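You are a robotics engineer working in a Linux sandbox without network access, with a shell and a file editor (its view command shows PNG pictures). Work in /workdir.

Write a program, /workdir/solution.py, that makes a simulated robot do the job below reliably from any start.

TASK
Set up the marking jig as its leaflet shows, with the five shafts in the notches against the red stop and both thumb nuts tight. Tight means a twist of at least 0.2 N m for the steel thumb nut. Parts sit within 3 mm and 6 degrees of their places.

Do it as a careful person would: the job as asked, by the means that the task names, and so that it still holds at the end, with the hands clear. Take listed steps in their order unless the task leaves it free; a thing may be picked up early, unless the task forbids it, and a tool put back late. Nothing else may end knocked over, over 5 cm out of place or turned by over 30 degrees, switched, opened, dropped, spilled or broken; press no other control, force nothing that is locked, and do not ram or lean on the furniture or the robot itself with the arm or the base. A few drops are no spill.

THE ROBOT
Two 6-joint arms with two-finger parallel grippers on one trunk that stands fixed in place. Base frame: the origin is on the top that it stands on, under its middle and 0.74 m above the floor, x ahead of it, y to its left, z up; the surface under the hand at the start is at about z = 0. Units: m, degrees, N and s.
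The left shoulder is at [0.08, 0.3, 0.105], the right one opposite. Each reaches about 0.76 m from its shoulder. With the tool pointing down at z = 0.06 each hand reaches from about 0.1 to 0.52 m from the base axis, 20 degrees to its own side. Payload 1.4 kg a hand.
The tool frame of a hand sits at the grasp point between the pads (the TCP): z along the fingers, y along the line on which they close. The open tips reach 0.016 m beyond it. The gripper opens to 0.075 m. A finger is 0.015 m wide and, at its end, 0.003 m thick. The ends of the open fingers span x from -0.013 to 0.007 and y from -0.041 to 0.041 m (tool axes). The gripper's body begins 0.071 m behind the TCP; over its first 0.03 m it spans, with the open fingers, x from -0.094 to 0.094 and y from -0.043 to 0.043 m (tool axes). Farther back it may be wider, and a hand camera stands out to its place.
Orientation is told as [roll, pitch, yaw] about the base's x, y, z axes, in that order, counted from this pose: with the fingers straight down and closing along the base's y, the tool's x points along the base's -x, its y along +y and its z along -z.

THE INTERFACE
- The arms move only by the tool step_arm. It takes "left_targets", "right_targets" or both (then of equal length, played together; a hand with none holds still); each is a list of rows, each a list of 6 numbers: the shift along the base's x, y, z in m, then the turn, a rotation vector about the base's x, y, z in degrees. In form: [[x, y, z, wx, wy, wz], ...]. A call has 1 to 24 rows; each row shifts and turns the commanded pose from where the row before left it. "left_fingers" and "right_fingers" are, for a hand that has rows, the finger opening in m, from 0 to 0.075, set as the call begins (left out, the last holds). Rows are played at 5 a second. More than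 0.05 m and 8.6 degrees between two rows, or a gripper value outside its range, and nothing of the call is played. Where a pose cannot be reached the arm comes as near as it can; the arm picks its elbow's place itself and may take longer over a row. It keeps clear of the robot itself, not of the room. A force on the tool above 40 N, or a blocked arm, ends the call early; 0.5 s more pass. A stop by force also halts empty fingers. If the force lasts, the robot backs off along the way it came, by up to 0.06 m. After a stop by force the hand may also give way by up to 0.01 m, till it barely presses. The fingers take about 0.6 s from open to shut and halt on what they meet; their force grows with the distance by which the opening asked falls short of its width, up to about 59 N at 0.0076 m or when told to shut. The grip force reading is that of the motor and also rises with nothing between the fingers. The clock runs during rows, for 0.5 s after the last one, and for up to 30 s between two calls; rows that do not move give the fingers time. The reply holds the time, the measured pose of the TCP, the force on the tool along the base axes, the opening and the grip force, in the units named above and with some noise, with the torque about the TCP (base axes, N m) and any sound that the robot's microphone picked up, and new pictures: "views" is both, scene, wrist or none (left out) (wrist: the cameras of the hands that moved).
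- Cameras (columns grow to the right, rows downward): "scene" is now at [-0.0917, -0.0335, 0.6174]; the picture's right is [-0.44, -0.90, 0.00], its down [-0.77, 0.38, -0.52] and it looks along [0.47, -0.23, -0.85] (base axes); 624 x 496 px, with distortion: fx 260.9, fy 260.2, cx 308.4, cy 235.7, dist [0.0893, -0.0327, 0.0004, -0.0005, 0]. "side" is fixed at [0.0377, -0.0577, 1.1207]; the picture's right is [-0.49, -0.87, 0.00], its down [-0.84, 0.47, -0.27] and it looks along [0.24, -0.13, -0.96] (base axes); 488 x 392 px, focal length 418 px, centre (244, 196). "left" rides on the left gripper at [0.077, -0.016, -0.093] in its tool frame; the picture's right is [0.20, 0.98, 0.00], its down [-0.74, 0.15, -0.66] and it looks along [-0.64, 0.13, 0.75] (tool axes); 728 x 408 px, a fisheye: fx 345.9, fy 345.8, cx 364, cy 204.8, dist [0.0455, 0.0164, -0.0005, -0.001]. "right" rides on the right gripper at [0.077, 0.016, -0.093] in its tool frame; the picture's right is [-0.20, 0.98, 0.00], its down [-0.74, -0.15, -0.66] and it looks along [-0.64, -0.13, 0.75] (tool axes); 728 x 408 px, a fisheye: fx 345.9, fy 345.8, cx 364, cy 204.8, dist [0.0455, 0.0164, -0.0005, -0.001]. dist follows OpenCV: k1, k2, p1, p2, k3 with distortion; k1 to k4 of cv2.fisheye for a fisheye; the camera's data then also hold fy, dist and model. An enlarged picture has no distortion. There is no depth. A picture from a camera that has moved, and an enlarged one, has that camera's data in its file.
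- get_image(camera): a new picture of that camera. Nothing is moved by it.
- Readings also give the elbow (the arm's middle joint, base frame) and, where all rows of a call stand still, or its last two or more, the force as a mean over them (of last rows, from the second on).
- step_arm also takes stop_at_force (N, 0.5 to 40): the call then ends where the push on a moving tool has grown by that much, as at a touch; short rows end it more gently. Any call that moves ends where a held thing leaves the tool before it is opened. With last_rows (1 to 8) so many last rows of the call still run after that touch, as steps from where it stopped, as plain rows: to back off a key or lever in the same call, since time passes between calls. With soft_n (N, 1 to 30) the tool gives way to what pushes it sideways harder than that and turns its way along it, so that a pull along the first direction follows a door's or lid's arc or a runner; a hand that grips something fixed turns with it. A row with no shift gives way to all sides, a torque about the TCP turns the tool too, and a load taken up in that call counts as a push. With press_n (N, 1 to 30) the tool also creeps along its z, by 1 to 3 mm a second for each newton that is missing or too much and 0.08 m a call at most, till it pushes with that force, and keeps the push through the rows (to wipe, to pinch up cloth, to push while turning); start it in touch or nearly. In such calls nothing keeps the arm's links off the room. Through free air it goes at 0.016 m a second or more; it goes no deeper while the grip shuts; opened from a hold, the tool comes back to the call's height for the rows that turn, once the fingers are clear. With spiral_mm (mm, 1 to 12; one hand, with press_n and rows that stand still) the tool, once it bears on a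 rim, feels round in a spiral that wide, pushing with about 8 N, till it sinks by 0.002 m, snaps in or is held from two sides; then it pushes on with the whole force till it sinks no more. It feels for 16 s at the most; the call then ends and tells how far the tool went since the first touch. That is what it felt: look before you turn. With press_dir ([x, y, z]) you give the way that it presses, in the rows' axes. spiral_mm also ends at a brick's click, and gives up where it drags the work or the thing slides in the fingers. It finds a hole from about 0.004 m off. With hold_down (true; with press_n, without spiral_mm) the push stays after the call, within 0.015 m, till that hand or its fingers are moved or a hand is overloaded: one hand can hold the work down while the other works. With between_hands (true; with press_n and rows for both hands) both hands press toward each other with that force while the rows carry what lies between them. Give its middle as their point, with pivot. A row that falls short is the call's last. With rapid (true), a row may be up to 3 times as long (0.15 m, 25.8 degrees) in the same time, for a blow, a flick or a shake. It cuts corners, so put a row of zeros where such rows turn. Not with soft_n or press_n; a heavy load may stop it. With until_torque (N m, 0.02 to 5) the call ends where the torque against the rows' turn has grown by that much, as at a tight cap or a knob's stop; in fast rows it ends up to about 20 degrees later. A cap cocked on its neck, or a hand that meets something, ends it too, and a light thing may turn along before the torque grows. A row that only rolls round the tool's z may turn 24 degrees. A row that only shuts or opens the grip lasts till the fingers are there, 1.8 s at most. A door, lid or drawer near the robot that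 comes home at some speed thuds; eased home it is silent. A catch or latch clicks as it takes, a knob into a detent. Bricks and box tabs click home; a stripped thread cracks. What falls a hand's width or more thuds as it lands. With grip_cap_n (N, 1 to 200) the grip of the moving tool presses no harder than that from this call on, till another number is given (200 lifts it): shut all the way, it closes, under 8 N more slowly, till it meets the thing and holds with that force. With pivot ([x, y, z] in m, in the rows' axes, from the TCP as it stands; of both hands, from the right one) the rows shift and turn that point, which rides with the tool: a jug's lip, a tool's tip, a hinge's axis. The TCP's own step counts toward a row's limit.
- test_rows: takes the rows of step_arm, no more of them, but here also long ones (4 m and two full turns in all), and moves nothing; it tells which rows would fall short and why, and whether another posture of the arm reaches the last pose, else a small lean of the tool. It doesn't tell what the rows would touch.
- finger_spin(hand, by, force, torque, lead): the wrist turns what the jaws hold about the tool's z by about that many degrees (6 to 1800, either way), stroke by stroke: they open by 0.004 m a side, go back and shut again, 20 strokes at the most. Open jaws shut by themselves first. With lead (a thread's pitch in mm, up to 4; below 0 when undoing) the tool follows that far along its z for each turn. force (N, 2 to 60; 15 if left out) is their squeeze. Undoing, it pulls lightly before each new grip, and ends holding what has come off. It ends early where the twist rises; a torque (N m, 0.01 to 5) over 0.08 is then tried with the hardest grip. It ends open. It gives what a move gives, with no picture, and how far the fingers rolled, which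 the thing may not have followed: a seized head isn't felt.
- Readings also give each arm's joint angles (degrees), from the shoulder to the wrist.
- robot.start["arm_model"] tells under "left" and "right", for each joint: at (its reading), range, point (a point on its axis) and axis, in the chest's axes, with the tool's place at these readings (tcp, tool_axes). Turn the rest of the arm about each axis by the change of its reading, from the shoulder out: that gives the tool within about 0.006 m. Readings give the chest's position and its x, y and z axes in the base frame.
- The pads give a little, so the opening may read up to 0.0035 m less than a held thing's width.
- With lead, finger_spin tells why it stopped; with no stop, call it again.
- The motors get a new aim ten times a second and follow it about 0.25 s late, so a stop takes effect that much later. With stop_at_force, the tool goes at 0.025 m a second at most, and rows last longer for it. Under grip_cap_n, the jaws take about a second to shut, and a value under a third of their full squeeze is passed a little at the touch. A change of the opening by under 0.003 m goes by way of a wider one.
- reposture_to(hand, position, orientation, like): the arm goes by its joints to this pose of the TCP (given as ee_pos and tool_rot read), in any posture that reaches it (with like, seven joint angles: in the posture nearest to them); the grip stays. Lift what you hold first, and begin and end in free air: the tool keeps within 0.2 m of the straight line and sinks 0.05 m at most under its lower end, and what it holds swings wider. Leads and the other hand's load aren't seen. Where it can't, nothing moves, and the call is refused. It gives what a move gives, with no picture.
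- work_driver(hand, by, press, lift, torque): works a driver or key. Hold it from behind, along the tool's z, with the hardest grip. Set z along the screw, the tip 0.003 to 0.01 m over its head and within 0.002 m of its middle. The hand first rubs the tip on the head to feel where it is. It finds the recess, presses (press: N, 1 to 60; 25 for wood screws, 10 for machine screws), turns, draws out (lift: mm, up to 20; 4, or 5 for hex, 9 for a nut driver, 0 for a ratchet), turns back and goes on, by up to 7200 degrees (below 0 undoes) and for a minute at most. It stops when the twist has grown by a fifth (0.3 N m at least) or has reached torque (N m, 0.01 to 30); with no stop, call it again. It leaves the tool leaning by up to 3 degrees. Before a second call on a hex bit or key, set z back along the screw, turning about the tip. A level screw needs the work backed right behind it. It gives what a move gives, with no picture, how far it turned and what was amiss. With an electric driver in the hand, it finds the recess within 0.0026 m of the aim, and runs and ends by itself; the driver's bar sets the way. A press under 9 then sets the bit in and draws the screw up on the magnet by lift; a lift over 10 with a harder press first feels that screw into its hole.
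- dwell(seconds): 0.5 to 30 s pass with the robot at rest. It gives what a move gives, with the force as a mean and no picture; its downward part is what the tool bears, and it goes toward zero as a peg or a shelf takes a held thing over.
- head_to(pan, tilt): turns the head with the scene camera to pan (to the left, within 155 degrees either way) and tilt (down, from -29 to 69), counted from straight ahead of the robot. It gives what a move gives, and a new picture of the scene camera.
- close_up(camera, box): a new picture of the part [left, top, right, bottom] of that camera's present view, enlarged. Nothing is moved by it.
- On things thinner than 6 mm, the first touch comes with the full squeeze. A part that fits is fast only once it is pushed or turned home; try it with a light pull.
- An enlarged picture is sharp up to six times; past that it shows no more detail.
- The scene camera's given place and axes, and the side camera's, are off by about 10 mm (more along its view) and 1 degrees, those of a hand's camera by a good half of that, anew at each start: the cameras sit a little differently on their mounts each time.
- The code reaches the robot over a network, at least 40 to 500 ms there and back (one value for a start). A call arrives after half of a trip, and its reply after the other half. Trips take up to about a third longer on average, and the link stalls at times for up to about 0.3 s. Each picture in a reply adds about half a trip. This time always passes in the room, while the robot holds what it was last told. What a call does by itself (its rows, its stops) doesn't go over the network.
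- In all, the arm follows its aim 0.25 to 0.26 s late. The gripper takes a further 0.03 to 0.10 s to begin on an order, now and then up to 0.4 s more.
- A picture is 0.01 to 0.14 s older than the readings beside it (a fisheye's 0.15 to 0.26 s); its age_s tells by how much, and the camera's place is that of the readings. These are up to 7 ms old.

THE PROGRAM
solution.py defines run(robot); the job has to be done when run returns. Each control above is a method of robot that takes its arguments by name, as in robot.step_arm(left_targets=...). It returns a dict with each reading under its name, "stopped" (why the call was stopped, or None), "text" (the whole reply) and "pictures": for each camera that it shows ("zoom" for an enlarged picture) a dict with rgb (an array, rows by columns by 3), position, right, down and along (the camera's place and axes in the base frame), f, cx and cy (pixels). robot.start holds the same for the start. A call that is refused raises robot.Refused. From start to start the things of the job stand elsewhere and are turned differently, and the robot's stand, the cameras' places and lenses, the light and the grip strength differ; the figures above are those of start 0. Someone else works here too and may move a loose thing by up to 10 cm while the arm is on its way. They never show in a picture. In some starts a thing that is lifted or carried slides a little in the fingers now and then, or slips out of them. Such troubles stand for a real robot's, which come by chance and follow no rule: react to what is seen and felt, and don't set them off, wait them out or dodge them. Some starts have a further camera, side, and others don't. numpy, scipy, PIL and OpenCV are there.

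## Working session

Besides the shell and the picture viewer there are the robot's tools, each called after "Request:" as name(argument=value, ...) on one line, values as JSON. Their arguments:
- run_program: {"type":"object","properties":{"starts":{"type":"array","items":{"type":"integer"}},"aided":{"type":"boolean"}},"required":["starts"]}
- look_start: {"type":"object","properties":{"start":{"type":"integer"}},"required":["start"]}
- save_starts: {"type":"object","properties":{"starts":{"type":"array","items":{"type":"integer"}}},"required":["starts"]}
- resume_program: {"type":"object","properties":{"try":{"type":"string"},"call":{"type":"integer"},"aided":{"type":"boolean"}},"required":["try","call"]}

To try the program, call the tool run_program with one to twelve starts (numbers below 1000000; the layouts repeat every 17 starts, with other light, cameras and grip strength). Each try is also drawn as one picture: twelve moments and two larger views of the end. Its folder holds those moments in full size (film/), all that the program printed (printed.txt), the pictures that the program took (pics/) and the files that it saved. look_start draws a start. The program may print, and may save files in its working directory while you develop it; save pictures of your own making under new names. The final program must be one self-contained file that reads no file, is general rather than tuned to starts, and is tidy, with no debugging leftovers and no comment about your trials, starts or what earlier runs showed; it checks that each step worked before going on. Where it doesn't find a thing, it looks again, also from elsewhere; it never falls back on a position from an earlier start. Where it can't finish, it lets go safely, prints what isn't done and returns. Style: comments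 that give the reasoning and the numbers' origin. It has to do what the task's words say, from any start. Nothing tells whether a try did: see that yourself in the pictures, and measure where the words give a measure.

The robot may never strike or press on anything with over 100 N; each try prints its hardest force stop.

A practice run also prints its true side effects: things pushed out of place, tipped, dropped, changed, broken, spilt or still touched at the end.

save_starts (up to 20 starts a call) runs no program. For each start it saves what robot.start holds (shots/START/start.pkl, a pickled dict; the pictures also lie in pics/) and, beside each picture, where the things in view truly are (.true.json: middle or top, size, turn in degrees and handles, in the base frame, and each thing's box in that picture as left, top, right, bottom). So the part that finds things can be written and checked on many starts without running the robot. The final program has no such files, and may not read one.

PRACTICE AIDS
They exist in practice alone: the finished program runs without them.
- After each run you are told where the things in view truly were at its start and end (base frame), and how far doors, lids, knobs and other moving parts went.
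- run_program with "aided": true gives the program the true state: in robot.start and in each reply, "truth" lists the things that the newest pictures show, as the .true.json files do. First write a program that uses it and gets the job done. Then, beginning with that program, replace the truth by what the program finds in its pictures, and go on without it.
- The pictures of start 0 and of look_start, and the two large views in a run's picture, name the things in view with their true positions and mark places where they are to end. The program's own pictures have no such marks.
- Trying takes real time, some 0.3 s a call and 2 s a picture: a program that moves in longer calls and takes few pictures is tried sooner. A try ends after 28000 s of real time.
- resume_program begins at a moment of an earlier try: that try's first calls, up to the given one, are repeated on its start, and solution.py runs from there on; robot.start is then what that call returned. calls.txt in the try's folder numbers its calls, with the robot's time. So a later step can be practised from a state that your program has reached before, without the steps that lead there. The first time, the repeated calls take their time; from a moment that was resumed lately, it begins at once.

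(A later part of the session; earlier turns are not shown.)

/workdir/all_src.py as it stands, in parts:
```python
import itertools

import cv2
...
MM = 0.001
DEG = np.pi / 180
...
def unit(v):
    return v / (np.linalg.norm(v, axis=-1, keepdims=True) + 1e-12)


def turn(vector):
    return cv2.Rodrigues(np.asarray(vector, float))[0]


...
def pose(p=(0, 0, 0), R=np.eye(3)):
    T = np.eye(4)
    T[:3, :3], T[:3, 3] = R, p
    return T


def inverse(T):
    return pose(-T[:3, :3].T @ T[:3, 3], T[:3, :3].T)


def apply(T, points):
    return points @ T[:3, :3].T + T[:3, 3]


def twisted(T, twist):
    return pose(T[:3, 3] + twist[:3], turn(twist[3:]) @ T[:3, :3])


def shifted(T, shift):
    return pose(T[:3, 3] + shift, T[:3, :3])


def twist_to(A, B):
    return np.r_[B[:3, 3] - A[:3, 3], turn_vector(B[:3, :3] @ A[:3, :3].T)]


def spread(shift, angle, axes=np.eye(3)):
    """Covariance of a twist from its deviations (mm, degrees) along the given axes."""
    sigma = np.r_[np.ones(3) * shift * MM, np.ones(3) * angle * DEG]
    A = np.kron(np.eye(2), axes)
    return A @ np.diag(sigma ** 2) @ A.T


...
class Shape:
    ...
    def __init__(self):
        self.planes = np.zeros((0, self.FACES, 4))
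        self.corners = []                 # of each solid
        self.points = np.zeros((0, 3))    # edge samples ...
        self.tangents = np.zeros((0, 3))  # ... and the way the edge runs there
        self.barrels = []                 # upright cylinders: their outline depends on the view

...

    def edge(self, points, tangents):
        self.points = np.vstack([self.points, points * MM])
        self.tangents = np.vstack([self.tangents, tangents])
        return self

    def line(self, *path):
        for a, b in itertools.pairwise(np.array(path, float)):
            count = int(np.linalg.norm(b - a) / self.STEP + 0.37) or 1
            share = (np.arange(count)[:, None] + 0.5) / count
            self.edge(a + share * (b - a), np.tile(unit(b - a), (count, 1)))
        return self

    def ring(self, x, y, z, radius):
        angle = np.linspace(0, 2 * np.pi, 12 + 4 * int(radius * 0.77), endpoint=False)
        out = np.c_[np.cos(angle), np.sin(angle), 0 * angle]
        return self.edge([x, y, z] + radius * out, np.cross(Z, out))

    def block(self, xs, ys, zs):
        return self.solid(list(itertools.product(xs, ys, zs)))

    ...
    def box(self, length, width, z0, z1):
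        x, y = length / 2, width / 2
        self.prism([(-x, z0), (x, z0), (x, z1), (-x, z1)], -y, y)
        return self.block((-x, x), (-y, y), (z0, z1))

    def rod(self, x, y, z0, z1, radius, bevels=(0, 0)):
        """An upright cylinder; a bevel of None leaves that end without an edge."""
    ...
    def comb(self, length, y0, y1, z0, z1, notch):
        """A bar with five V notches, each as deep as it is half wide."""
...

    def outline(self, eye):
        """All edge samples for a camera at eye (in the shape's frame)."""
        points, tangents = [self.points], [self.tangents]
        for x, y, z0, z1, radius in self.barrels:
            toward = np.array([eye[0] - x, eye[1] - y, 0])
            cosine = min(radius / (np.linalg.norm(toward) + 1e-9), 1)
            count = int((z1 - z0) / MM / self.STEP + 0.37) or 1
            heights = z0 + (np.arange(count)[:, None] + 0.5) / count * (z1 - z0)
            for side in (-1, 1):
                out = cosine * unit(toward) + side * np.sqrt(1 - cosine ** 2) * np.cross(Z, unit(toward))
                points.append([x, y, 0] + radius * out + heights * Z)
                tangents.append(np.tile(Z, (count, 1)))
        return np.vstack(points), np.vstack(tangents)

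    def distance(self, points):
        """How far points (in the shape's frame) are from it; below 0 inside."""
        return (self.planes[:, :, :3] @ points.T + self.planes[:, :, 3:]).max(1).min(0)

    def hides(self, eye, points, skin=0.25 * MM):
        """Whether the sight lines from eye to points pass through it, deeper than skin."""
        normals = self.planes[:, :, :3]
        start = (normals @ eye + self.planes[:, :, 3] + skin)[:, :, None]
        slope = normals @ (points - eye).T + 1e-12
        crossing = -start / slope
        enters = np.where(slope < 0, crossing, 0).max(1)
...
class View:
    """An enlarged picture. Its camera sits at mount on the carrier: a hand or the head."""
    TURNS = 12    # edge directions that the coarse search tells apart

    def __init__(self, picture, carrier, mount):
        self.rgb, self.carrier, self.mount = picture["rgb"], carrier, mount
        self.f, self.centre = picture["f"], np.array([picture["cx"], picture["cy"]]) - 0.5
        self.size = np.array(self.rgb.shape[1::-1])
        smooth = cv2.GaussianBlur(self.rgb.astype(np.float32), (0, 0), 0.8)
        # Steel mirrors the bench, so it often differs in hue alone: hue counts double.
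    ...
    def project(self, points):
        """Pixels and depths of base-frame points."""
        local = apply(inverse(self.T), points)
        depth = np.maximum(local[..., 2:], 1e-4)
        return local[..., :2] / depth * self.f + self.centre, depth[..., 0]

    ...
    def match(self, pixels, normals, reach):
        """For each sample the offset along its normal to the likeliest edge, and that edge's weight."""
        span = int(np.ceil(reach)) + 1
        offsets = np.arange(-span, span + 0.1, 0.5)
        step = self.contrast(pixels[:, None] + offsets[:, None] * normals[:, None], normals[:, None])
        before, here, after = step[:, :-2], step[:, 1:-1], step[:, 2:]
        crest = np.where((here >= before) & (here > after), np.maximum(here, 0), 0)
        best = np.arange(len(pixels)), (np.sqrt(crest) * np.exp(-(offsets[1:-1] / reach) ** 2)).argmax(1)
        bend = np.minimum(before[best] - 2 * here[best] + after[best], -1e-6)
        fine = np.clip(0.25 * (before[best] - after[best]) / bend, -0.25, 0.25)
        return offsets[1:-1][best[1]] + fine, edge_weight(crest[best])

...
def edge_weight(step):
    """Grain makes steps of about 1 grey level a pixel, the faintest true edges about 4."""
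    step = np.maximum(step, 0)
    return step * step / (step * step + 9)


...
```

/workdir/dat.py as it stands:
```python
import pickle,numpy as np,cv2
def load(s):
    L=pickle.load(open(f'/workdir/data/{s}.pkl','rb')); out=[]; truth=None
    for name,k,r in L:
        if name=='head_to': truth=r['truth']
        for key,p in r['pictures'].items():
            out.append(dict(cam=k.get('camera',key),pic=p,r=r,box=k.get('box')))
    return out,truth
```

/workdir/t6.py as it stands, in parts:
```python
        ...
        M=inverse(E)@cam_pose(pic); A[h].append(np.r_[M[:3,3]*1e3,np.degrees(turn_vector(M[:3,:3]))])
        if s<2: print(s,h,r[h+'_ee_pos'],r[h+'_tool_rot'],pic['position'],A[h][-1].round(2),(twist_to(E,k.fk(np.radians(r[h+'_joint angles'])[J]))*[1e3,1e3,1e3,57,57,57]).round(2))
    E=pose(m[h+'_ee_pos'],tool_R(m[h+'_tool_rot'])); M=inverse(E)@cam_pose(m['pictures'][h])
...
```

View /workdir/v/a.png

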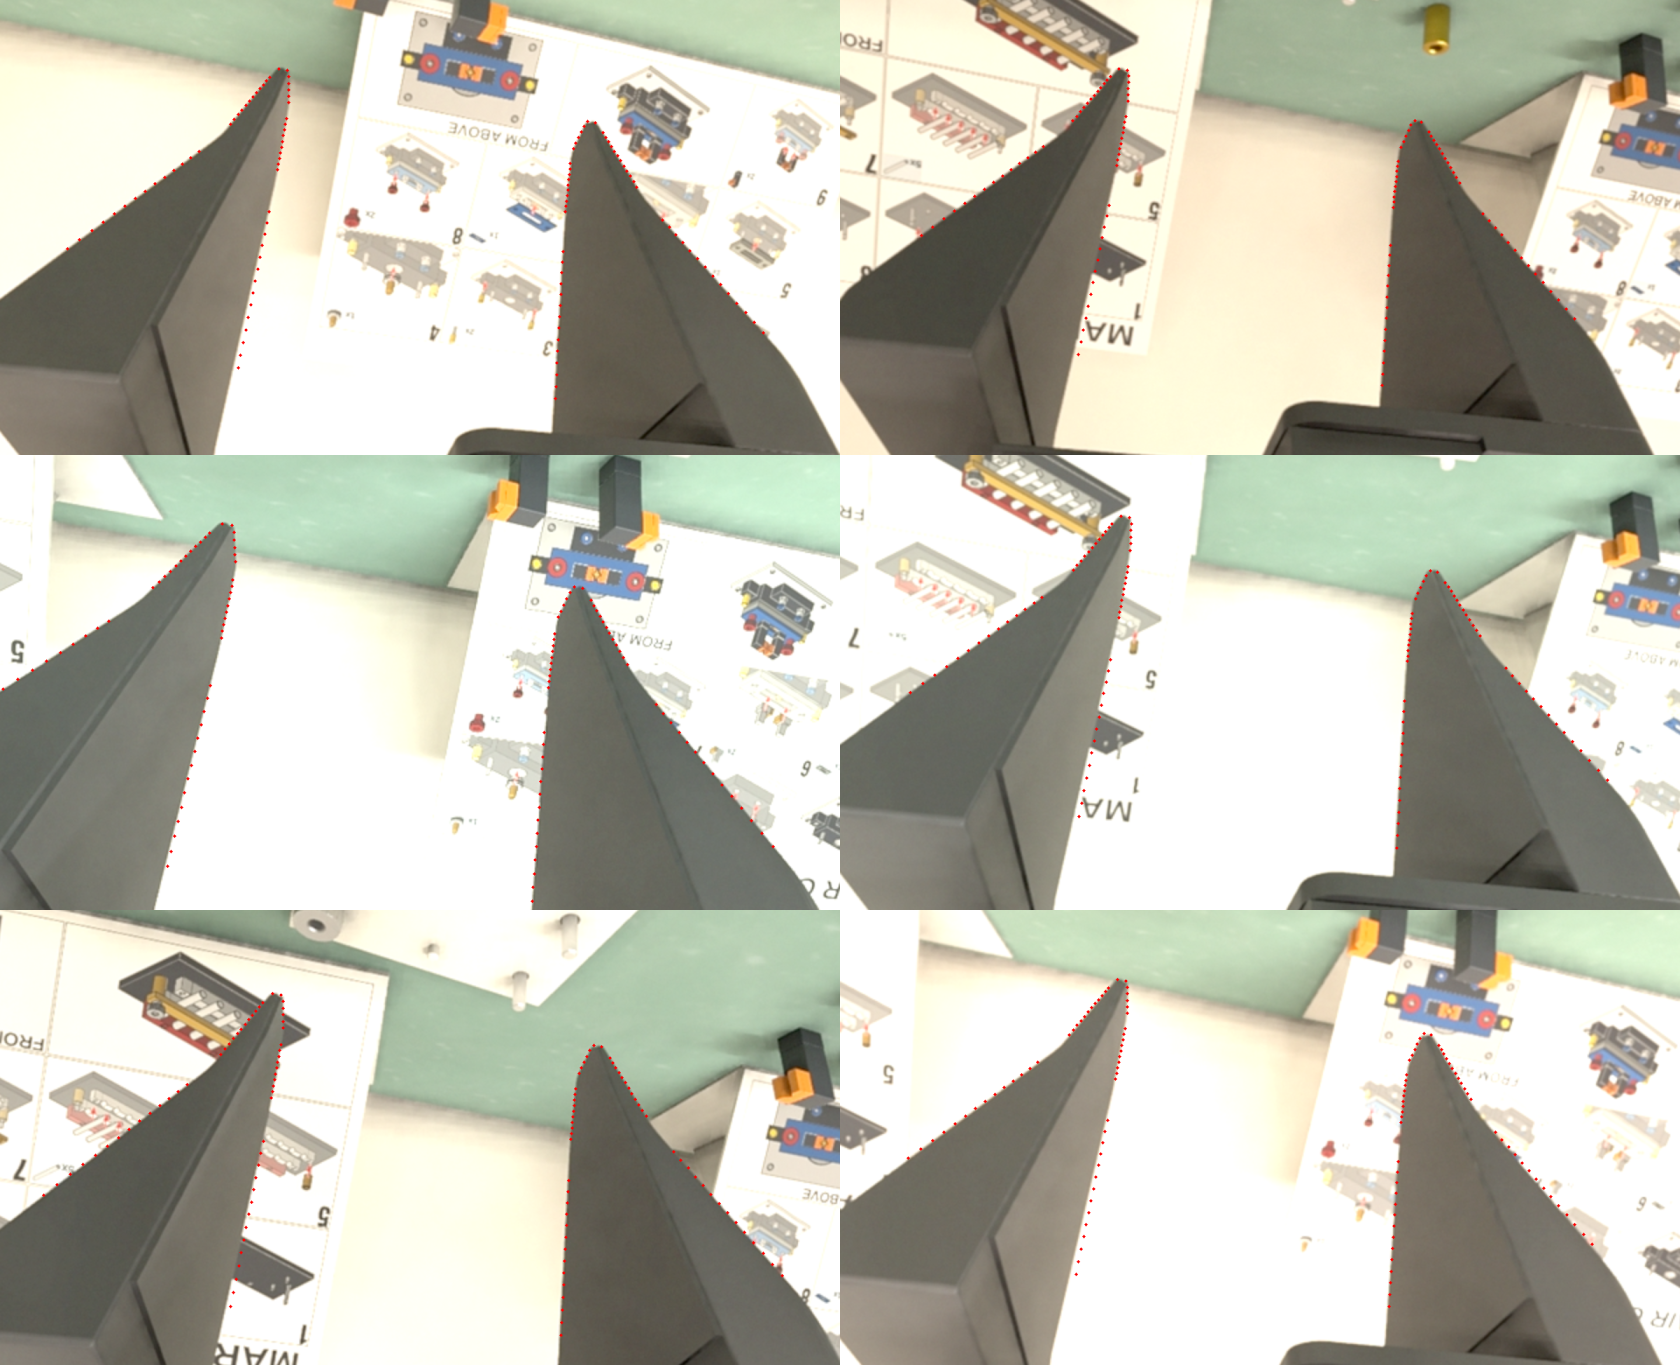

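```bash
cd /workdir; cat > t9.py <<'E'
import pickle,numpy as np
from lib import *
np.set_printoptions(suppress=True,linewidth=200,precision=1)
for j,s in enumerate((0,7)):
    o=pickle.load(open(f'runs/007_start{s}/out.pkl','rb'))
    for i,a in enumerate(o):
        if s==7 and 0<i<29 and i%3: continue
        print(a[0][:4],(a[2]-a[1]).round(1),(twist_to(a[4],a[3])*[1e3,1e3,1e3,57.3,57.3,57.3]),a[5][2])
E
python t9.py
```

```text
go [-0.2  0.4  0.1 -0.  -0.3 -0.2] [-0.1  0.  -2.   0.1  0.5 -0. ] 2.3
step [-0.   0.2  0.1  0.  -0.3 -0.1] [-1.   0.6 -1.3  0.2  0.5  0.1] -2.1
step [-0.2  0.1  0.  -0.1 -0.3 -0.3] [ 0.3  0.2 -0.4  0.3  0.   0.2] 0.4
step [-0.2 -0.2  0.1 -0.4 -0.3 -0.4] [ 1.2 -0.  -0.2  0.4 -0.2  0.2] 1.6
step [ 0.  -0.   0.  -0.3  0.  -0.3] [ 1.   0.6 -0.3  0.1 -0.3  0.3] 0.0
step [-0.1  0.  -0.  -0.3 -0.2 -0. ] [ 0.9  0.7 -0.6  0.3 -0.1 -0. ] -0.3
step [-0.2 -0.   0.2 -0.4 -0.4 -0.3] [ 0.2  0.4 -0.8  0.4 -0.1  0.1] -1.1
step [ 0.1 -0.2  0.4 -0.5 -0.1 -0.1] [-0.4  0.8 -0.9  0.2 -0.1  0.2] 0.1
step [ 0.  -0.1  0.4 -0.2 -0.1 -0.2] [-1.1 -0.4 -1.5  0.   0.1  0.1] -0.2
step [ 0.1  0.   0.4 -0.1 -0.  -0. ] [-1.9  0.3 -1.8 -0.1  0.4  0.1] -0.9
step [0.2 0.2 0.1 0.2 0.1 0.1] [-1.8  0.6 -1.2 -0.3  0.5  0.1] -1.1
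step [0.4 0.3 0.3 0.2 0.3 0.3] [-2.8  0.5 -2.2 -0.6  0.8  0.1] -0.4
step [0.3 0.2 0.2 0.5 0.3 0.2] [-3.  -0.  -1.6 -0.5  0.8  0. ] -1.3
step [0.3 0.2 0.4 0.3 0.4 0.3] [-2.9 -0.3 -2.3 -0.6  0.8 -0.1] -0.1
step [0.2 0.3 0.2 0.4 0.4 0.3] [-2.7 -0.7 -2.1 -0.7  0.8 -0.2] -0.3
step [0.3 0.3 0.4 0.2 0.3 0.1] [-2.6  0.  -3.  -0.6  0.9  0.2] 0.1
step [0.1 0.5 0.  0.4 0.2 0.2] [-1.6 -0.5 -2.2 -0.5  0.8 -0.1] -1.7
step [0.1 0.5 0.1 0.5 0.4 0.3] [-1.9 -0.9 -2.5 -0.6  1.  -0.2] -1.0
step [0.2 0.6 0.  0.5 0.2 0.4] [-2.2  0.2 -2.8 -0.5  0.9 -0.2] 1.0
step [0.3 0.3 0.2 0.4 0.3 0.4] [-2.4  0.4 -1.9 -0.5  0.7 -0.1] 0.2
step [0.2 0.5 0.2 0.3 0.3 0.5] [-2.1  0.1 -3.2 -0.5  0.9 -0.3] -0.7
step [0.2 0.4 0.4 0.2 0.3 0.3] [-2.7 -0.2 -3.5 -0.5  0.9 -0.1] -1.1
step [ 0.1  0.3  0.2 -0.   0.2  0.1] [-1.1 -0.  -2.2 -0.3  0.4 -0. ] 0.7
step [ 0.1  0.   0.2 -0.2  0.1 -0. ] [-0.1  0.5 -1.2 -0.1  0.   0.1] 1.6
step [ 0.  -0.   0.  -0.2  0.1 -0.1] [ 0.8  0.1 -0.3 -0.  -0.3  0.2] 0.6
step [ 0.1 -0.2  0.1 -0.3 -0.1 -0.2] [ 0.5  0.5  0.1  0.3 -0.3  0.2] 0.5
step [-0.2 -0.3 -0.1 -0.1 -0.3 -0.4] [ 0.5  0.2  1.5  0.4 -0.3  0.2] 0.2
step [-0.  -0.1 -0.1 -0.2 -0.2 -0.4] [ 1.2  0.4  0.6  0.3 -0.3  0.3] -0.2
step [-0.1  0.1 -0.3  0.1 -0.2  0. ] [ 1.   0.7  0.8  0.3 -0.1 -0.1] -0.1
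plai [-0.1  0.2 -0.3 -0.1  0.1 -0.2] [ 2.  -0.7  0.4 -0.  -0.2  0.1] 1.3
plai [-0.1 -0.2  0.1  0.5  0.1  0. ] [-2.  -1.3  0.5 -0.2  0.3 -0.1] -0.1
plai [ 0.1  0.4  0.2 -0.   0.1  0.1] [-0.9 -0.5 -3.1 -0.3  0.7  0. ] 1.6
plai [-0.3 -0.  -0.4 -0.1  0.1 -0.2] [ 2.6 -1.4  1.3  0.  -0.5 -0.1] 0.7
plai [-0.2  0.3  0.1  0.4 -0.1 -0.2] [-1.6 -1.6 -1.3 -0.2  0.7  0. ] -1.0
plai [-0.1  0.1 -0.1 -0.2 -0.3 -0.4] [ 0.7  0.8 -0.8  0.4  0.   0.4] 0.5
plai [-0.2 -0.  -0.3  0.1  0.2 -0.4] [ 1.2 -1.5  1.4 -0.1 -0.2  0.2] 1.7
plai [-0.1 -0.5  0.   0.4 -0.2 -0.2] [-1.7 -0.8  2.2  0.2  0.   0. ] -0.2
dith [ 0.3 -0.   0.3  0.1  0.   0.1] [-2.2  0.7 -0.9 -0.2  0.4  0.2] -2.1
dith [-0.2  0.1 -0.1  0.2  0.1 -0.3] [-0.  -1.3 -0.2 -0.2  0.2  0.2] 0.0
dith [-0.2  0.1  0.2 -0.2 -0.  -0.1] [ 0.1 -0.8 -1.2 -0.1  0.1 -0.1] 2.5
dith [-0.1  0.2  0.1 -0.2 -0.1 -0.1] [ 0.4 -0.1 -1.3  0.1  0.1  0.1] 1.1
dith [ 0.2  0.1  0.3 -0.2  0.2 -0. ] [-0.5  0.4 -1.5 -0.2  0.1  0.2] -1.0
dith [ 0.1  0.2  0.1 -0.3 -0.1  0. ] [ 0.3  0.9 -1.5  0.2  0.1  0.1] -3.3
dith [-0.1 -0.1  0.1 -0.1 -0.1 -0. ] [ 0.1 -0.1 -0.5  0.1 -0.  -0. ] 1.1
dith [ 0.2 -0.  -0.1  0.1 -0.2  0. ] [-0.4  1.5  0.4  0.2  0.1  0.2] 0.1
fast [ 0.2  0.6 -0.5  0.1 -0.   0.1] [ 1.2  1.8 -1.1  0.   0.2  0.2] 0.8
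fast [-0.   0.1  0.  -0.   0.1 -0.1] [-0.  -0.8 -1.1 -0.2  0.2  0. ] -0.9
fast [ 0.  -0.2  0.1 -0.2 -0.1 -0.1] [-0.   0.2  0.   0.1 -0.2  0.1] -0.3
fast [ 0.3  0.   0.2  0.1 -0.1  0.2] [-1.7  1.2 -0.9 -0.   0.4  0. ] -0.4
fast [ 0.1 -0.1  0.4  0.1 -0.1  0.1] [-1.8  0.  -0.5 -0.   0.3 -0.1] 0.4
fast [ 0.   0.   0.3 -0.4 -0.1 -0.2] [ 0.2  0.1 -1.7  0.  -0.   0.2] -0.2
wait [ 0.   0.   0.3 -0.4 -0.1 -0.2] [ 0.2  0.1 -1.7  0.  -0.   0.3] 0.5
wait [ 0.   0.   0.3 -0.4 -0.1 -0.2] [ 0.2  0.1 -1.7  0.  -0.   0.3] 0.3
wait [ 0.   0.   0.3 -0.4 -0.1 -0.2] [ 0.2  0.1 -1.7  0.  -0.   0.3] 0.5
go [-0.4  0.6 -0.4  0.4 -0.3 -0.6] [ 0.5 -1.3 -1.1  0.1  0.7  0.1] 0.3
step [-0.2 -0.1 -0.   0.1 -0.2 -0.2] [-0.  -0.2  0.3  0.2  0.2 -0. ] -0.1
step [-0.1 -0.1 -0.1 -0.1 -0.1 -0.2] [ 0.6  0.4  0.9  0.2 -0.3  0.1] -0.4
step [-0.1  0.   0.1  0.1 -0.   0.1] [-0.5 -0.5 -0.4 -0.1  0.2 -0.1] -0.1
step [0.4 0.3 0.  0.1 0.2 0.2] [-0.9  1.5 -1.5 -0.3  0.3  0.2] 1.6
step [ 0.4  0.3 -0.3  0.2  0.3  0.3] [-0.   1.4 -0.2 -0.3  0.2  0.1] 0.3
step [0.2 0.3 0.1 0.2 0.2 0.1] [-1.4  0.1 -1.6 -0.3  0.5 -0. ] -0.9
step [0.2 0.4 0.1 0.2 0.3 0.3] [-1.6  0.1 -2.6 -0.4  0.7 -0.1] -0.7
step [-0.1 -0.1  0.1 -0.  -0.2 -0.2] [-0.2  0.   0.1  0.2  0.   0.1] -1.2
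step [-0.3 -0.2 -0.  -0.2 -0.2 -0.4] [ 0.8 -0.6  0.5  0.3 -0.1  0.2] -1.2
plai [-0.   0.2 -0.2 -0.  -0.  -0.2] [ 1.2  0.3  0.4  0.1 -0.1  0.2] 0.4
plai [-0.3 -0.1  0.1  0.2 -0.2 -0.2] [-1.3 -1.3 -0.2  0.1  0.4 -0.1] -2.4
plai [-0.   0.3  0.   0.1 -0.1 -0.1] [-0.5  0.1 -1.7 -0.   0.5  0.2] -1.3
plai [-0.4 -0.3 -0.2 -0.3 -0.2 -0.5] [ 2.1 -1.2  2.3  0.4 -0.7  0.1] 0.5
plai [-0.3  0.3 -0.   0.4 -0.1 -0.2] [-0.9 -1.4 -1.  -0.   0.6  0. ] 0.0
plai [ 0.1  0.2 -0.2 -0.2 -0.3 -0.1] [ 1.1  1.9 -0.4  0.4 -0.1  0.4] 0.3
plai [ 0.1  0.2 -0.4 -0.1  0.1 -0.1] [ 2.   0.4  0.8  0.  -0.3  0.2] -0.2
plai [-0.5 -0.1 -0.   0.5 -0.5 -0.1] [-1.4 -1.5  1.1  0.3  0.4 -0.4] -2.7
dith [-0.1  0.2  0.1  0.1 -0.1 -0.1] [-0.6 -0.7 -1.  -0.   0.4 -0. ] -0.8
dith [-0.1  0.   0.   0.1 -0.2  0. ] [-0.3 -0.3 -0.   0.1  0.1 -0.1] -0.4
dith [ 0.1  0.   0.1  0.  -0.   0. ] [-1.1  0.8 -0.6 -0.1  0.2  0.2] -1.3
dith [-0.1  0.2 -0.   0.1 -0.   0.1] [-0.5 -0.  -0.7 -0.   0.3 -0.1] -1.1
dith [ 0.   0.   0.1 -0.  -0.1  0.2] [-0.1  0.5 -0.3  0.1  0.1 -0.1] -0.4
dith [ 0.1 -0.1  0.2 -0.2 -0.   0.1] [-0.5  0.5 -0.6  0.1  0.1  0. ] 0.6
dith [-0.1  0.1  0.  -0.  -0.3 -0.2] [-0.3  0.4 -0.   0.3  0.1  0.2] 0.1
dith [ 0.   0.1 -0.1  0.2 -0.1 -0.1] [-0.6  0.1 -0.1 -0.   0.2  0. ] 0.3
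fast [ 0.  -0.1  0.2 -0.2 -0.3  0.1] [-0.4  0.7 -0.1  0.2 -0.1 -0.1] 1.3
fast [-0.  -0.1  0.1 -0.2 -0.1  0. ] [ 0.5  0.  -0.4  0.1 -0.2 -0. ] 0.8
fast [ 0.1  0.   0.  -0.1 -0.  -0.2] [-0.3  0.7 -0.5  0.   0.   0.3] 0.9
fast [ 0.2 -0.1  0.  -0.1  0.1  0. ] [ 0.2  0.6  0.  -0.  -0.2  0.1] 0.3
fast [-0.   0.1  0.1 -0.2 -0.1 -0. ] [ 0.8  0.6 -0.7  0.1 -0.1  0. ] 1.0
fast [-0.1  0.2  0.  -0.1  0.  -0.2] [ 0.6 -0.5 -1.3 -0.1  0.1  0.1] -0.1
wait [-0.1  0.2  0.  -0.1  0.  -0.2] [ 0.7 -0.5 -1.3 -0.1  0.1  0.1] 1.6
wait [-0.1  0.2  0.  -0.1  0.  -0.2] [ 0.7 -0.5 -1.3 -0.1  0.1  0.1] -0.4
wait [-0.1  0.2  0.  -0.1  0.  -0.2] [ 0.7 -0.5 -1.3 -0.1  0.1  0.1] -0.6
```

```bash
cd /workdir; mkdir -p old; cp -r src old/src0; rm src/d_fit.py
python - <<'E'
import re
s=open('src/b_shape.py').read()
s=s.replace("""        self.barrels = []                 # upright""","""        self.runs = np.zeros(0, int)      # ... and which edge it is
        self.barrels = []                 # upright""")
s=s.replace("""    def edge(self, points, tangents):
""","""    def edge(self, points, tangents):
        self.runs = np.r_[self.runs, np.full(len(points), self.runs.max(initial=-1) + 1)]
""")
s=s.replace("""        return self.edge([x, y, z] + radius * out, np.cross(Z, out))
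""","""        for half in np.split(out, 2):
            self.edge([x, y, z] + radius * half, np.cross(Z, half))
        return self
""")
a=s.index("    def outline(self"); b=s.index("    def distance")
s=s[:a]+'''    def outline(self, eye):
        """Points, tangents and runs of all edges for a camera at eye (in the shape's frame)."""
        points, tangents, runs = [self.points], [self.tangents], [self.runs]
        for x, y, z0, z1, radius in self.barrels:
            toward = unit(np.array([eye[0] - x, eye[1] - y, 0]))
            cosine = min(radius / (np.hypot(eye[0] - x, eye[1] - y) + 1e-9), 1)
            count = int((z1 - z0) / MM / self.STEP + 0.37) or 1
            heights = z0 + (np.arange(count)[:, None] + 0.5) / count * (z1 - z0)
            for side in (-1, 1):
                out = cosine * toward + side * np.sqrt(1 - cosine ** 2) * np.array([-toward[1], toward[0], 0])
                points.append([x, y, 0] + radius * out + heights * Z)
                tangents.append(np.tile(Z, (count, 1)))
                runs.append(np.full(count, runs[-1].max(initial=-1) + 1))
        return np.vstack(points), np.vstack(tangents), np.concatenate(runs)

    @functools.cached_property
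    def hull(self):
        return np.vstack(self.corners)

    @functools.cached_property
    def reach(self):
        return np.linalg.norm(self.hull, axis=1).max()

'''+s[b:]
open('src/b_shape.py','w').write(s)
s=open('src/a_geom.py').read()
s=s.replace("import itertools\n","import functools\nimport itertools\n")
s=s.replace('''def apply(T, points):
    return points @ T[:3, :3].T + T[:3, 3]
''','''def apply(T, points):
    """The points under one pose, or under each of a stack of poses."""
    if T.ndim > 2:
        return points @ T[..., :3, :3].swapaxes(-1, -2) + T[..., None, :3, 3]
    return points @ T[:3, :3].T + T[:3, 3]
''')
s=s.replace('''def shifted(T, shift):
    return pose(T[:3, 3] + shift, T[:3, :3])
''','''def shifted(T, shift):
    T = T.copy()
    T[..., :3, 3] += shift
    return T


def turned(axis, angle):
    """Poses that turn about the x, y or z axis (0, 1, 2) by each angle."""
    T = np.tile(np.eye(4), (*np.shape(angle), 1, 1))
    a, b = (axis + 1) % 3, (axis + 2) % 3
    T[..., a, a] = T[..., b, b] = np.cos(angle)
    T[..., b, a], T[..., a, b] = np.sin(angle), -np.sin(angle)
    return T
''')
s+='''

def carry_over(R, lever):
    """Takes a twist in the axes R to base axes, and to a point that lies lever away."""
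    A = np.kron(np.eye(2), R)
    A[:3, 3:] = np.cross(R.T, lever).T
    return A
'''
open('src/a_geom.py','w').write(s)
E
cat > src/c_shapes.py <<'E'


# The sizes were measured by laying these models over enlarged pictures.
HOLES = [(-45, 53), (45, 53)]
STUDS = [(-104, -5), (104, -5)]
PIN_ROWS = (19, -29)
PLATE_TOP, STUD_TOP = 14, 66


def plate_shape():
    shape = Shape().box(244, 134, 0.7, PLATE_TOP)
    for x, y in HOLES:
        shape.ring(x, y, PLATE_TOP, 6).ring(x, y, PLATE_TOP, 4.1)
    for x, y in itertools.product((-81, 81), PIN_ROWS):
        shape.rod(x, y, PLATE_TOP, 26.5, 3, (None, 1.5))
    for x, y in STUDS:
        shape.rod(x, y, PLATE_TOP, STUD_TOP, 3.9, (None, 2))
    return shape


def board_shape():
    shape = Shape().box(168, 104, 0.7, 14)
    for y in (-28, 28):
        shape.ring(-58, y, 14, 5.3).rod(0, y, 14, 21.5, 3.4, (None, 0)).rod(58, y, 14, 21.5, 3.4, (None, 0))
    return shape


def finger_shape(side):
    """A pointed wedge whose pad lies in y = 0. Its far side (-x) flares out toward the motor."""
    inner = [(-16.6, 0, 1.7), (-4.3, 0, 15.6), (6.6, 0, 15.8)]
    outer = [(6.6, 2.8, 15.8), (6.7, 7.6, -11.4), (6.8, 22.8, -47.8)]
    shape = Shape().line(*np.array(inner + outer) * [1, side, 1])
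    for (z0, far0, thick0), (z1, far1, thick1) in itertools.pairwise(FINGER):
        shape.solid([(x, y * side, z) for z, far, thick in ((z0, far0, thick0), (z1, far1, thick1))
                     for x, y in itertools.product((far, 6.7), (0, thick))])
    return shape


# Sections of a finger from its tip back: z, the x of its far side, its thickness.
FINGER = [(15.8, -4.3, 2.8), (1.7, -16.6, 5.3), (-11.4, -26, 7.6), (-47.8, -51, 22.8), (-62, -60, 25)]

SHAPES = {
    "plate": plate_shape(),
    "board": board_shape(),
    "rack": Shape().box(168, 78, 0.7, 4).comb(168, 30, 38, 4, 17.5, 6).comb(168, -38, -30, 4, 17.5, 6),
    "stop": Shape().box(160, 15, -14, 14),
    "rail": Shape().comb(180, -8, 8, -11, 11, 7).ring(-81, 0, 11, 4.2).ring(81, 0, 11, 4.2),
    "bar": Shape().box(232, 20, -6, 6),
    "shaft": Shape().rod(0, 0, -50, 50, 6, (1, 1)),
    "dowel": Shape().rod(0, 0, -17, 17, 4, (1, 1)),
    "sleeve": Shape().rod(0, 0, -15.5, 15.5, 9, (0.4, 0.4)),
    "nut": Shape().rod(0, 0, -1.5, 9.5, 13).rod(0, 0, -9.5, -1.5, 7.5),
    "finger-": finger_shape(-1),
    "finger+": finger_shape(1),
    "palm": Shape().block((-94, 8), (-64, 64), (-110, -60)),
}
for end, face in itertools.product((-1, 1), repeat=2):
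    SHAPES["stop"].ring(45 * end, 0, 14 * face, 4.5)
    SHAPES["bar"].ring(104 * end, 0, 6 * face, 5)
for face in (-1, 1):
    SHAPES["sleeve"].ring(0, 0, 15.5 * face, 4.6)
    SHAPES["nut"].ring(0, 0, 9.5 * face, 5)
E
cat > src/d_belief.py <<'E'


# ---------------------------------------------------------------------------
# Belief: one Kalman filter over the poses of all things and over the errors of
# the head and the arms. A picture tells where a thing is from a camera; the
# filter shares that out, so every look also calibrates the arm that took it.
# ---------------------------------------------------------------------------

class Belief:
    SIZE = 240    # room for two arms, the head and some thirty things

    def __init__(self):
        self.P = np.zeros((self.SIZE, self.SIZE))
        self.members = []

    def enrol(self, member, doubt):
        """Gives member this covariance, and no ties to what was known before."""
        if member not in self.members:
            taken = [i for other in self.members for i in other.slots]
            member.slots = np.setdiff1d(np.arange(self.SIZE), taken)[:len(doubt)]
            self.members.append(member)
        self.P[member.slots] = self.P[:, member.slots] = 0
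        self.loosen(member, doubt)

    def drop(self, member):
        self.members.remove(member)

    def loosen(self, member, doubt):
        self.P[np.ix_(member.slots, member.slots)] += doubt

    def rehang(self, body, parent, doubt):
        """From now on body rides on parent (None: the bench), give or take doubt (base axes)."""
        T, motion = body.T, body.motion(body.at)
        if parent:
            motion = motion - parent.motion(body.at)
        body.parent, body.T = parent, T
        into = carry_over(body.frame[:3, :3].T, np.zeros(3))
        change = np.eye(self.SIZE)
        change[body.slots] = into @ motion
        self.P = change @ self.P @ change.T
        self.loosen(body, into @ doubt @ into.T)

    def between(self, body, carrier):
        """The covariance of body's pose as carrier has it."""
        link = body.motion(body.at) - carrier.motion(body.at)
        return link @ self.P @ link.T

    def learn(self, body, carrier, twist, before, after):
        """Takes in that body lies twist off, with its covariance down from before to after."""
        link = body.motion(body.at) - carrier.motion(body.at)
        gain = self.P @ link.T @ np.linalg.inv(before)
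        self.P -= gain @ (before - after) @ gain.T
        self.P = (self.P + self.P.T) / 2
        change = gain @ twist
        for member in self.members:
            member.nudge(change[member.slots])


class Body:
    """A thing with a shape. It stands on the bench or rides on a parent: a hand or another body."""

    def __init__(self, kind, T, parent=None):
        self.kind, self.shape, self.parent = kind, SHAPES[kind], parent
        self.T, self.slots = T, None

    @property
    def frame(self):
        return self.parent.T if self.parent else np.eye(4)

    @property
    def T(self):
        return self.frame @ self.local

    @T.setter
    def T(self, T):
        self.local = inverse(self.frame) @ T

    @property
    def at(self):
        return self.T[:3, 3]

    def nudge(self, change):
        self.local = twisted(self.local, change)

    def motion(self, point):
        """The twist that each of the filter's numbers gives to this body, taken at point."""
        motion = self.parent.motion(point) if self.parent else np.zeros((6, Belief.SIZE))
        motion[:, self.slots] += carry_over(self.frame[:3, :3], point - self.at)
        return motion


class Carrier:
    """What a camera rides on. Its true pose is the one read, twisted by basis @ errors."""

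    def __init__(self, belief, sigmas):
        self.belief, self.errors = belief, np.zeros(len(sigmas))
        self.read, self.basis = np.eye(4), np.zeros((6, len(sigmas)))
        belief.enrol(self, np.diag(np.square(sigmas)))

    @property
    def T(self):
        return twisted(self.read, self.basis @ self.errors)

    def nudge(self, change):
        self.errors += change

    def motion(self, point):
        motion = np.zeros((6, Belief.SIZE))
        motion[:, self.slots] = carry_over(np.eye(3), point - self.T[:3, 3]) @ self.basis
        return motion

    def forget(self, share, sigmas):
        """The last errors (as many as sigmas) belong to one posture: a move loses a share of them."""
        slots, kept = self.slots[-len(sigmas):], np.sqrt(1 - share)
        self.errors[-len(sigmas):] *= kept
        self.belief.P[slots] *= kept
        self.belief.P[:, slots] *= kept
        self.belief.P[slots, slots] += share * np.square(sigmas)
E
cat > src/e_view.py <<'E'


# ---------------------------------------------------------------------------
# Seeing: the edges of a shape are laid over a picture and drawn to its edges.
# ---------------------------------------------------------------------------

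def camera_pose(picture):
    u, _, v = np.linalg.svd(np.array([picture["right"], picture["down"], picture["along"]]).T)
    return pose(picture["position"], u @ v)


def edge_weight(step):
    """Grain makes steps of about 1 grey level a pixel, the faintest true edges about 4."""
    step = np.maximum(step, 0)
    return step * step / (step * step + 9)


class Sighting(NamedTuple):
    T: np.ndarray         # the pose that fits best
    doubt: np.ndarray     # its covariance
    support: float        # the share of the visible edges that the picture bears out
    count: int            # of edge samples in sight
    surprise: float       # how many deviations it lies from where it was expected


class View:
    """An enlarged picture. Its camera sits at mount on the carrier: a hand or the head."""
    TURNS = 12    # edge directions that the search tells apart

    def __init__(self, picture, carrier, mount):
        self.rgb, self.carrier, self.mount = picture["rgb"], carrier, mount
        self.f, self.centre = picture["f"], np.array([picture["cx"], picture["cy"]]) - 0.5
        self.size = np.array(self.rgb.shape[1::-1])
        smooth = cv2.GaussianBlur(self.rgb.astype(np.float32), (0, 0), 0.8)
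        # Steel mirrors the bench, so it often differs in hue alone: hue counts double.
        grey = smooth.mean(2, keepdims=True)
        smooth = (2 * smooth - grey) * np.float32(110 / np.percentile(grey[::4, ::4], 70))
        self.slopes = [cv2.Scharr(smooth, -1, *way, scale=1 / 32) for way in ((1, 0), (0, 1))]
        self.maps = {}

    @property
    def T(self):
        return self.carrier.T @ self.mount

    def project(self, points):
        """Pixels and depths of base-frame points."""
        local = apply(inverse(self.T), points)
        depth = np.maximum(local[..., 2:], 1e-4)
        return local[..., :2] / depth * self.f + self.centre, depth[..., 0]

    def holds(self, pixels, rim=3):
        return ((pixels >= rim) & (pixels <= self.size - 1 - rim)).all(-1)

    def direction(self, normals):
        angle = np.arctan2(normals[..., 1], normals[..., 0])
        return np.rint(angle / np.pi * self.TURNS).astype(int) % self.TURNS

    def edge_maps(self, reach):
        """For each direction, how strong an edge lies within about reach pixels (0 to 255)."""
        if 0 not in self.maps:
            du, dv = self.slopes
            uu, uv, vv = (np.einsum("ijk,ijk->ij", a, b) for a, b in ((du, du), (du, dv), (dv, dv)))
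            self.maps[0] = []
            for angle in np.arange(self.TURNS) * np.pi / self.TURNS:
                c, s = float(np.cos(angle)), float(np.sin(angle))
                across = np.maximum(c * c * uu + 2 * c * s * uv + s * s * vv, 0)
                step = np.sqrt(across) - 1.5 * np.sqrt(np.maximum(uu + vv - across, 0))
                ahead, behind = (cv2.warpAffine(step, np.array([[1, 0, d * c], [0, 1, d * s]]),
                                                step.shape[::-1]) for d in (1, -1))
                crest = step * ((step >= ahead) & (step >= behind))
                self.maps[0].append((255 * edge_weight(crest)).astype(np.uint8))
        if reach not in self.maps:
            disc = cv2.getStructuringElement(cv2.MORPH_ELLIPSE, (2 * reach - 1,) * 2)
            self.maps[reach] = np.array([cv2.GaussianBlur(cv2.dilate(edges, disc), (0, 0), 0.5 * reach)
                                         for edges in self.maps[0]])
        return self.maps[reach]

    def samples(self, shape, T, others, spacing=4):
        """The edge samples that nothing hides: points, pixels, normals in the picture, runs."""
        eye = self.T[:3, 3]
        points, tangents, runs = shape.outline(apply(inverse(T), eye))
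        points, tangents = apply(T, points), tangents @ T[:3, :3].T
        pixels, depth = self.project(points)
        normals = unit(self.project(points + 1e-4 * tangents)[0] - pixels)[:, ::-1] * [1, -1]
        keep = np.flatnonzero(self.holds(pixels) & (depth > 0.02))
        for solid, where in [(shape, T)] + [(body.shape, body.T) for body in others]:
            sights = points[keep] - eye
            share = np.clip(sights @ (where[:3, 3] - eye) / (sights ** 2).sum(1), 0, 1)
            near = np.linalg.norm(eye + share[:, None] * sights - where[:3, 3], axis=1) < solid.reach
            if near.any():
                into = inverse(where)
                near[near] = solid.hides(apply(into, eye), apply(into, points[keep[near]]))
                keep = keep[~near]
        # One sample to each cell and direction, so that far edges count no more than near ones.
        cell = np.c_[pixels[keep] // spacing, self.direction(normals[keep]) // 3] @ [1, 1e4, 1e8]
        keep = keep[np.sort(np.unique(cell, return_index=True)[1])]
        return points[keep], pixels[keep], normals[keep], runs[keep]

    def match(self, pixels, normals, reach):
        """For each sample the offset along its normal to the likeliest edge, and that edge's weight."""
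        span = int(np.ceil(reach)) + 1
        offsets = np.arange(-span, span + 0.1, 0.5)
        where = (pixels[:, None] + offsets[:, None] * normals[:, None]).astype(np.float32)
        du, dv = (cv2.remap(slope, where, None, cv2.INTER_LINEAR) for slope in self.slopes)
        nu, nv = normals[:, None, :1], normals[:, None, 1:]
        step = np.linalg.norm(du * nu + dv * nv, axis=-1) - np.linalg.norm(du * nv - dv * nu, axis=-1)
        before, here, after = step[:, :-2], step[:, 1:-1], step[:, 2:]
        crest = np.where((here >= before) & (here > after), np.maximum(here, 0), 0)
        best = np.arange(len(pixels)), (np.sqrt(crest) * np.exp(-(offsets[1:-1] / reach) ** 2)).argmax(1)
        bend = np.minimum(before[best] - 2 * here[best] + after[best], -1e-6)
        fine = np.clip(0.25 * (before[best] - after[best]) / bend, -0.25, 0.25)
        return offsets[1:-1][best[1]] + fine, edge_weight(crest[best])

    def flow(self, points, origin):
        """How the points' pixels move with a twist about origin: an array of points x 2 x 6."""
        pixels, depth = self.project(points)
        axes = self.T[:3, :3].T
        slope = (self.f * axes[:2] - (pixels - self.centre)[:, :, None] * axes[2]) / depth[:, None, None]
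        return np.concatenate([slope, np.cross((points - origin)[:, None], slope)], axis=2)

    def search(self, shape, T, doubt, others, tries=12000, keep=4):
        """The few poses within three deviations of T at which edges lie best, and their reach."""
        points, pixels, normals, _ = self.samples(shape, T, others, spacing=6)
        some = np.unique(np.linspace(0, len(points) - 1, min(len(points), 120)).astype(int))
        flow = self.flow(points[some], T[:3, 3]) @ np.linalg.cholesky(doubt)
        # Along the main axes of the edges' motion, a grid as fine as the edge maps are wide.
        _, sizes, axes = np.linalg.svd(np.einsum("nk,nkj->nj", normals[some], flow), full_matrices=False)
        sizes = sizes / np.sqrt(len(some))
        if sizes.max() < 0.8:
            return [T], 2
        for reach in (2, 3, 4, 6, 9, 14):
            halves = (3 * sizes / reach).astype(int)
            if np.prod(2.0 * halves + 1) < 4 * tries:
                break
        grid = np.indices(2 * halves + 1).reshape(len(halves), -1).T - halves
        steps = grid * reach / np.maximum(sizes, 1e-6) @ axes
        inside = np.linalg.norm(steps, axis=1) <= 3.3
        grid, steps = grid[inside], steps[inside]
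        maps, turns = self.edge_maps(reach), self.direction(normals[some])
        u, v = ((steps @ flow[:, k].T + pixels[some, k] + 0.5).astype(np.int32).clip(0, self.size[k] - 1)
                for k in (0, 1))
        score = maps[turns, v, u].mean(1) / 255 - 0.006 * (steps ** 2).sum(1)
        found = []
        while len(found) < keep and score.max() > -1:
            best = score.argmax()
            found.append(twisted(T, np.linalg.cholesky(doubt) @ steps[best]))
            score[(np.abs(grid - grid[best]).max(1) <= 2) | (score < score[best] - 0.15)] = -1
        return found, reach

    def refine(self, shape, start, T, doubt, others, reach):
        """Draws the shape from start onto the edges, while doubt holds it toward T."""
        stiffness, found = np.linalg.inv(doubt), start
        for reach in [r for r in (14, 8, 5) if r <= 1.8 * reach] + [3, 2, 2]:
            points, pixels, normals, runs = self.samples(shape, found, others)
            if len(points) < 8:
                return Sighting(T, doubt, 0.0, len(points), 0.0)
            offset, strength = self.match(pixels, normals, reach)
            slope = np.einsum("nk,nkj->nj", normals, self.flow(points, found[:3, 3]))
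            # An edge is seen to 0.3 pixels and modelled to 0.15 mm. Its samples share that
            # error, so that however long it is, it counts as about four of them.
            variance = 0.3 ** 2 + (0.15 * MM * self.f / self.project(points)[1]) ** 2
            weight = strength / variance / (1 + np.bincount(runs)[runs] / 4)
            back, change = twist_to(found, T), np.zeros(6)
            for scale in (0.6 * reach, 0.4 * reach, 0.3 * reach):
                miss = offset - slope @ change
                trust = weight / (1 + miss ** 2 / (scale ** 2 + variance)) ** 2
                H = stiffness + slope.T @ (trust[:, None] * slope)
                change = np.linalg.solve(H, stiffness @ back + slope.T @ (trust * offset))
            found = twisted(found, change)
        off = twist_to(T, found)
        support = np.mean(strength * np.exp(-((offset - slope @ change) / 1.6) ** 4))
        return Sighting(found, np.linalg.inv(H), float(support), len(points), np.sqrt(off @ stiffness @ off))

    def locate(self, shape, T, doubt, others, **effort):
        """The best Sighting of a shape that is expected at T with covariance doubt."""
        count = len(self.samples(shape, T, others, spacing=6)[0])
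        if count < 8:
            return Sighting(T, doubt, 0.0, count, 0.0)
        starts, reach = self.search(shape, T, doubt, others, **effort)
        return max((self.refine(shape, start, T, doubt, others, reach) for start in starts),
                   key=lambda seen: seen.support - 0.004 * seen.surprise ** 2)
E
sed -i 's/^import itertools$/import itertools\nfrom typing import NamedTuple/' src/a_geom.py
cat > src/f_arm.py <<'E'


# ---------------------------------------------------------------------------
# The arm's links, from robot.start["arm_model"]. Both arms are alike but for the
# signs of their readings; here the joints are: swivel, shoulder, elbow, wrist
# pitch, wrist sideways and roll. All is written for stacks of postures.
# ---------------------------------------------------------------------------

DOWN = np.diag([-1.0, 1, -1, 1])    # the tool's axes at roll, pitch, yaw = 0
SHOULDER = np.array([0.020, 0, 0.105])
UPPER_ARM, FOREARM, CRANK = 0.264, np.hypot(0.245, 0.060), np.arctan2(0.060, 0.245)
WRIST_DROP = 0.074                  # from the pitch axis to where the last two axes meet
WRIST = np.array([-0.044, 0, -0.1663])    # that point in the tool's frame: the fingers are cranked
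# The joints' ranges. The elbow is kept 20 degrees from straight, where the arm loses its grip on the path.
LOWEST = np.array([-145, -70, 34, -88, -80, -118]) * DEG
HIGHEST = np.array([145, 118, 175, 88, 80, 118]) * DEG


class Arm:
    def __init__(self, side):
        self.base = np.array([0.06, 0.3 * side, 0])

    def links(self, q):
        """The poses of the six joints and of the tool."""
        q = np.moveaxis(q, -1, 0)
        joints = [pose(self.base) @ turned(2, q[0])]
        for offset, axis, angle in ((SHOULDER, 1, q[1]), (UPPER_ARM * Z, 1, q[2] - CRANK),
                                    (FOREARM * Z, 1, q[3] + CRANK - np.pi),
                                    (-WRIST_DROP * Z, 0, q[4]), (0 * Z, 2, q[5])):
            joints.append(joints[-1] @ pose(offset) @ turned(axis, angle))
        return joints + [joints[-1] @ DOWN @ pose(-WRIST)]

    def tool(self, q):
        return self.links(q)[-1]

    def joints(self, T):
        """The posture that puts the tool at T; out of reach, the elbow comes out straight."""
        wrist = T[..., :3, :3] @ WRIST + T[..., :3, 3] - self.base
        swivel = np.arctan2(wrist[..., 1], wrist[..., 0])
        R = turned(2, -swivel) @ T @ DOWN
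        pitch, roll = np.arctan2(R[..., 0, 2], R[..., 2, 2]), np.arctan2(R[..., 1, 0], R[..., 1, 1])
        out = np.hypot(wrist[..., 0], wrist[..., 1]) + WRIST_DROP * np.sin(pitch) - SHOULDER[0]
        up = wrist[..., 2] + WRIST_DROP * np.cos(pitch) - SHOULDER[2]
        cosine = (out ** 2 + up ** 2 - UPPER_ARM ** 2 - FOREARM ** 2) / (2 * UPPER_ARM * FOREARM)
        bend = np.arccos(np.clip(cosine, -1, 1))
        shoulder = np.arctan2(out, up) - np.arctan2(FOREARM * np.sin(bend), UPPER_ARM + FOREARM * np.cos(bend))
        return np.stack([swivel, shoulder, bend + CRANK, pitch - shoulder - bend - CRANK + np.pi,
                         np.arcsin(np.clip(-R[..., 1, 2], -1, 1)), roll], axis=-1)

    @staticmethod
    def leeway(q):
        """How far the posture is from the nearest end of a range."""
        return np.minimum(q - LOWEST, HIGHEST - q).min(-1)

    def jacobian(self, q):
        *joints, tool = self.links(q)
        axes = np.array([T[:3, axis] for T, axis in zip(joints, (2, 1, 1, 1, 0, 2))])
        return np.c_[np.cross(axes, tool[:3, 3] - np.array(joints)[:, :3, 3]), axes].T
E
cat > lib.py <<'E'
import glob
def source(upto='z'):
    return ''.join(open(f).read() for f in sorted(glob.glob('/workdir/src/*.py')) if f.split('/')[-1][0]<=upto)
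_s=source()
try:
    if open('/workdir/all_src.py').read()!=_s: open('/workdir/all_src.py','w').write(_s)
except OSError: pass
exec(compile(_s,'/workdir/all_src.py','exec'))
np.set_printoptions(suppress=True,linewidth=200,precision=2)
U=np.array([1e3]*3+[180/np.pi]*3)
def read_pose(r,h): return pose(r[h+'_ee_pos'],Rotation.from_euler('xyz',r[h+'_tool_rot'],degrees=True).as_matrix())@DOWN
def draw(view,bodies,others=(),scale=1,im=None):
    im=view.rgb[:,:,::-1].copy(); im=(255*(im/255.)**0.75).astype('u1')
    im=cv2.resize(im,None,fx=scale,fy=scale,interpolation=cv2.INTER_CUBIC)
    for b in bodies:
        _,px,n,_=view.samples(b.shape,b.T,[o for o in [*bodies,*others] if o is not b])
        if not len(px): continue
        o,w=view.match(px,n,2)
        for p,oo,ww in zip(px,o,w):
            q=(p+0.5)*scale-0.5
            cv2.circle(im,(int(round(q[0]*8)),int(round(q[1]*8))),6,(0,255,0) if abs(oo)<1.2 and ww>.4 else (0,0,255),-1,cv2.LINE_AA,3)
    return im
KIND={'jig plate':'plate','locating dowel':'dowel','brass sleeve':'sleeve','notched rail':'rail','red stop':'stop','clamp bar':'bar','steel shaft':'shaft','steel thumb nut':'nut','peg board':'board'}
def truth_body(t):
    k=KIND[t['name']]; c=np.array(t['centre'],float); R=turn(Z*t['yaw']*DEG)
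    if k in('plate','board'): c[2]=0
    else: c[2]=np.mean(t['foot_top_z']) if not t['tilt'] else c[2]
    if k=='shaft': R=R@turn(X*-90*DEG)
    if k=='nut' and t['tilt']==180: R=turn(X*np.pi)
    return Body(k,pose(c,R))
E
python - <<'E'
import sys; sys.path.insert(0,'/workdir')
from lib import *
import dat
V,t=dat.load(3)
for v in V[9::6]:
    h=v['cam']; a=Arm(1 if h=='left' else -1); T=read_pose(v['r'],h); q=a.joints(T); print(h,np.degrees(q),v['r'][h+'_joint angles'],abs(twist_to(a.tool(q),T)).max())
E
```

```text
left [-40.49   2.22 106.49  51.6    0.38 -31.49] [40.5, 2.3, 0.0, 106.4, 51.6, 90.4, -31.5] 1.2165387544888587e-16
left [-37.26  27.74  68.26  78.87  -0.34   4.04] [37.2, 27.7, 0.0, 68.3, 78.9, 89.6, 4.1] 5.551115123125783e-17
left [  9.5    6.01 104.55  69.84  -0.3   -0.1 ] [-9.4, 6.0, 0.0, 104.6, 69.8, 89.7, 0.0] 7.262081642973217e-17
left [-14.29  31.38  68.97  70.24  -0.09   0.09] [14.3, 31.4, 0.0, 69.0, 70.2, 89.9, 0.0] 1.0169758272807215e-16
right [61.64 33.84 60.82 66.43 -4.74 -6.19] [61.6, 33.9, 0.0, 60.8, 66.5, 94.7, 6.1] 2.8270612403976234e-16
right [ 16.61  -2.47 111.74  70.93  -0.7    0.09] [16.6, -2.5, 0.0, 111.7, 71.0, 90.7, -0.1] 1.249000902703301e-16
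```

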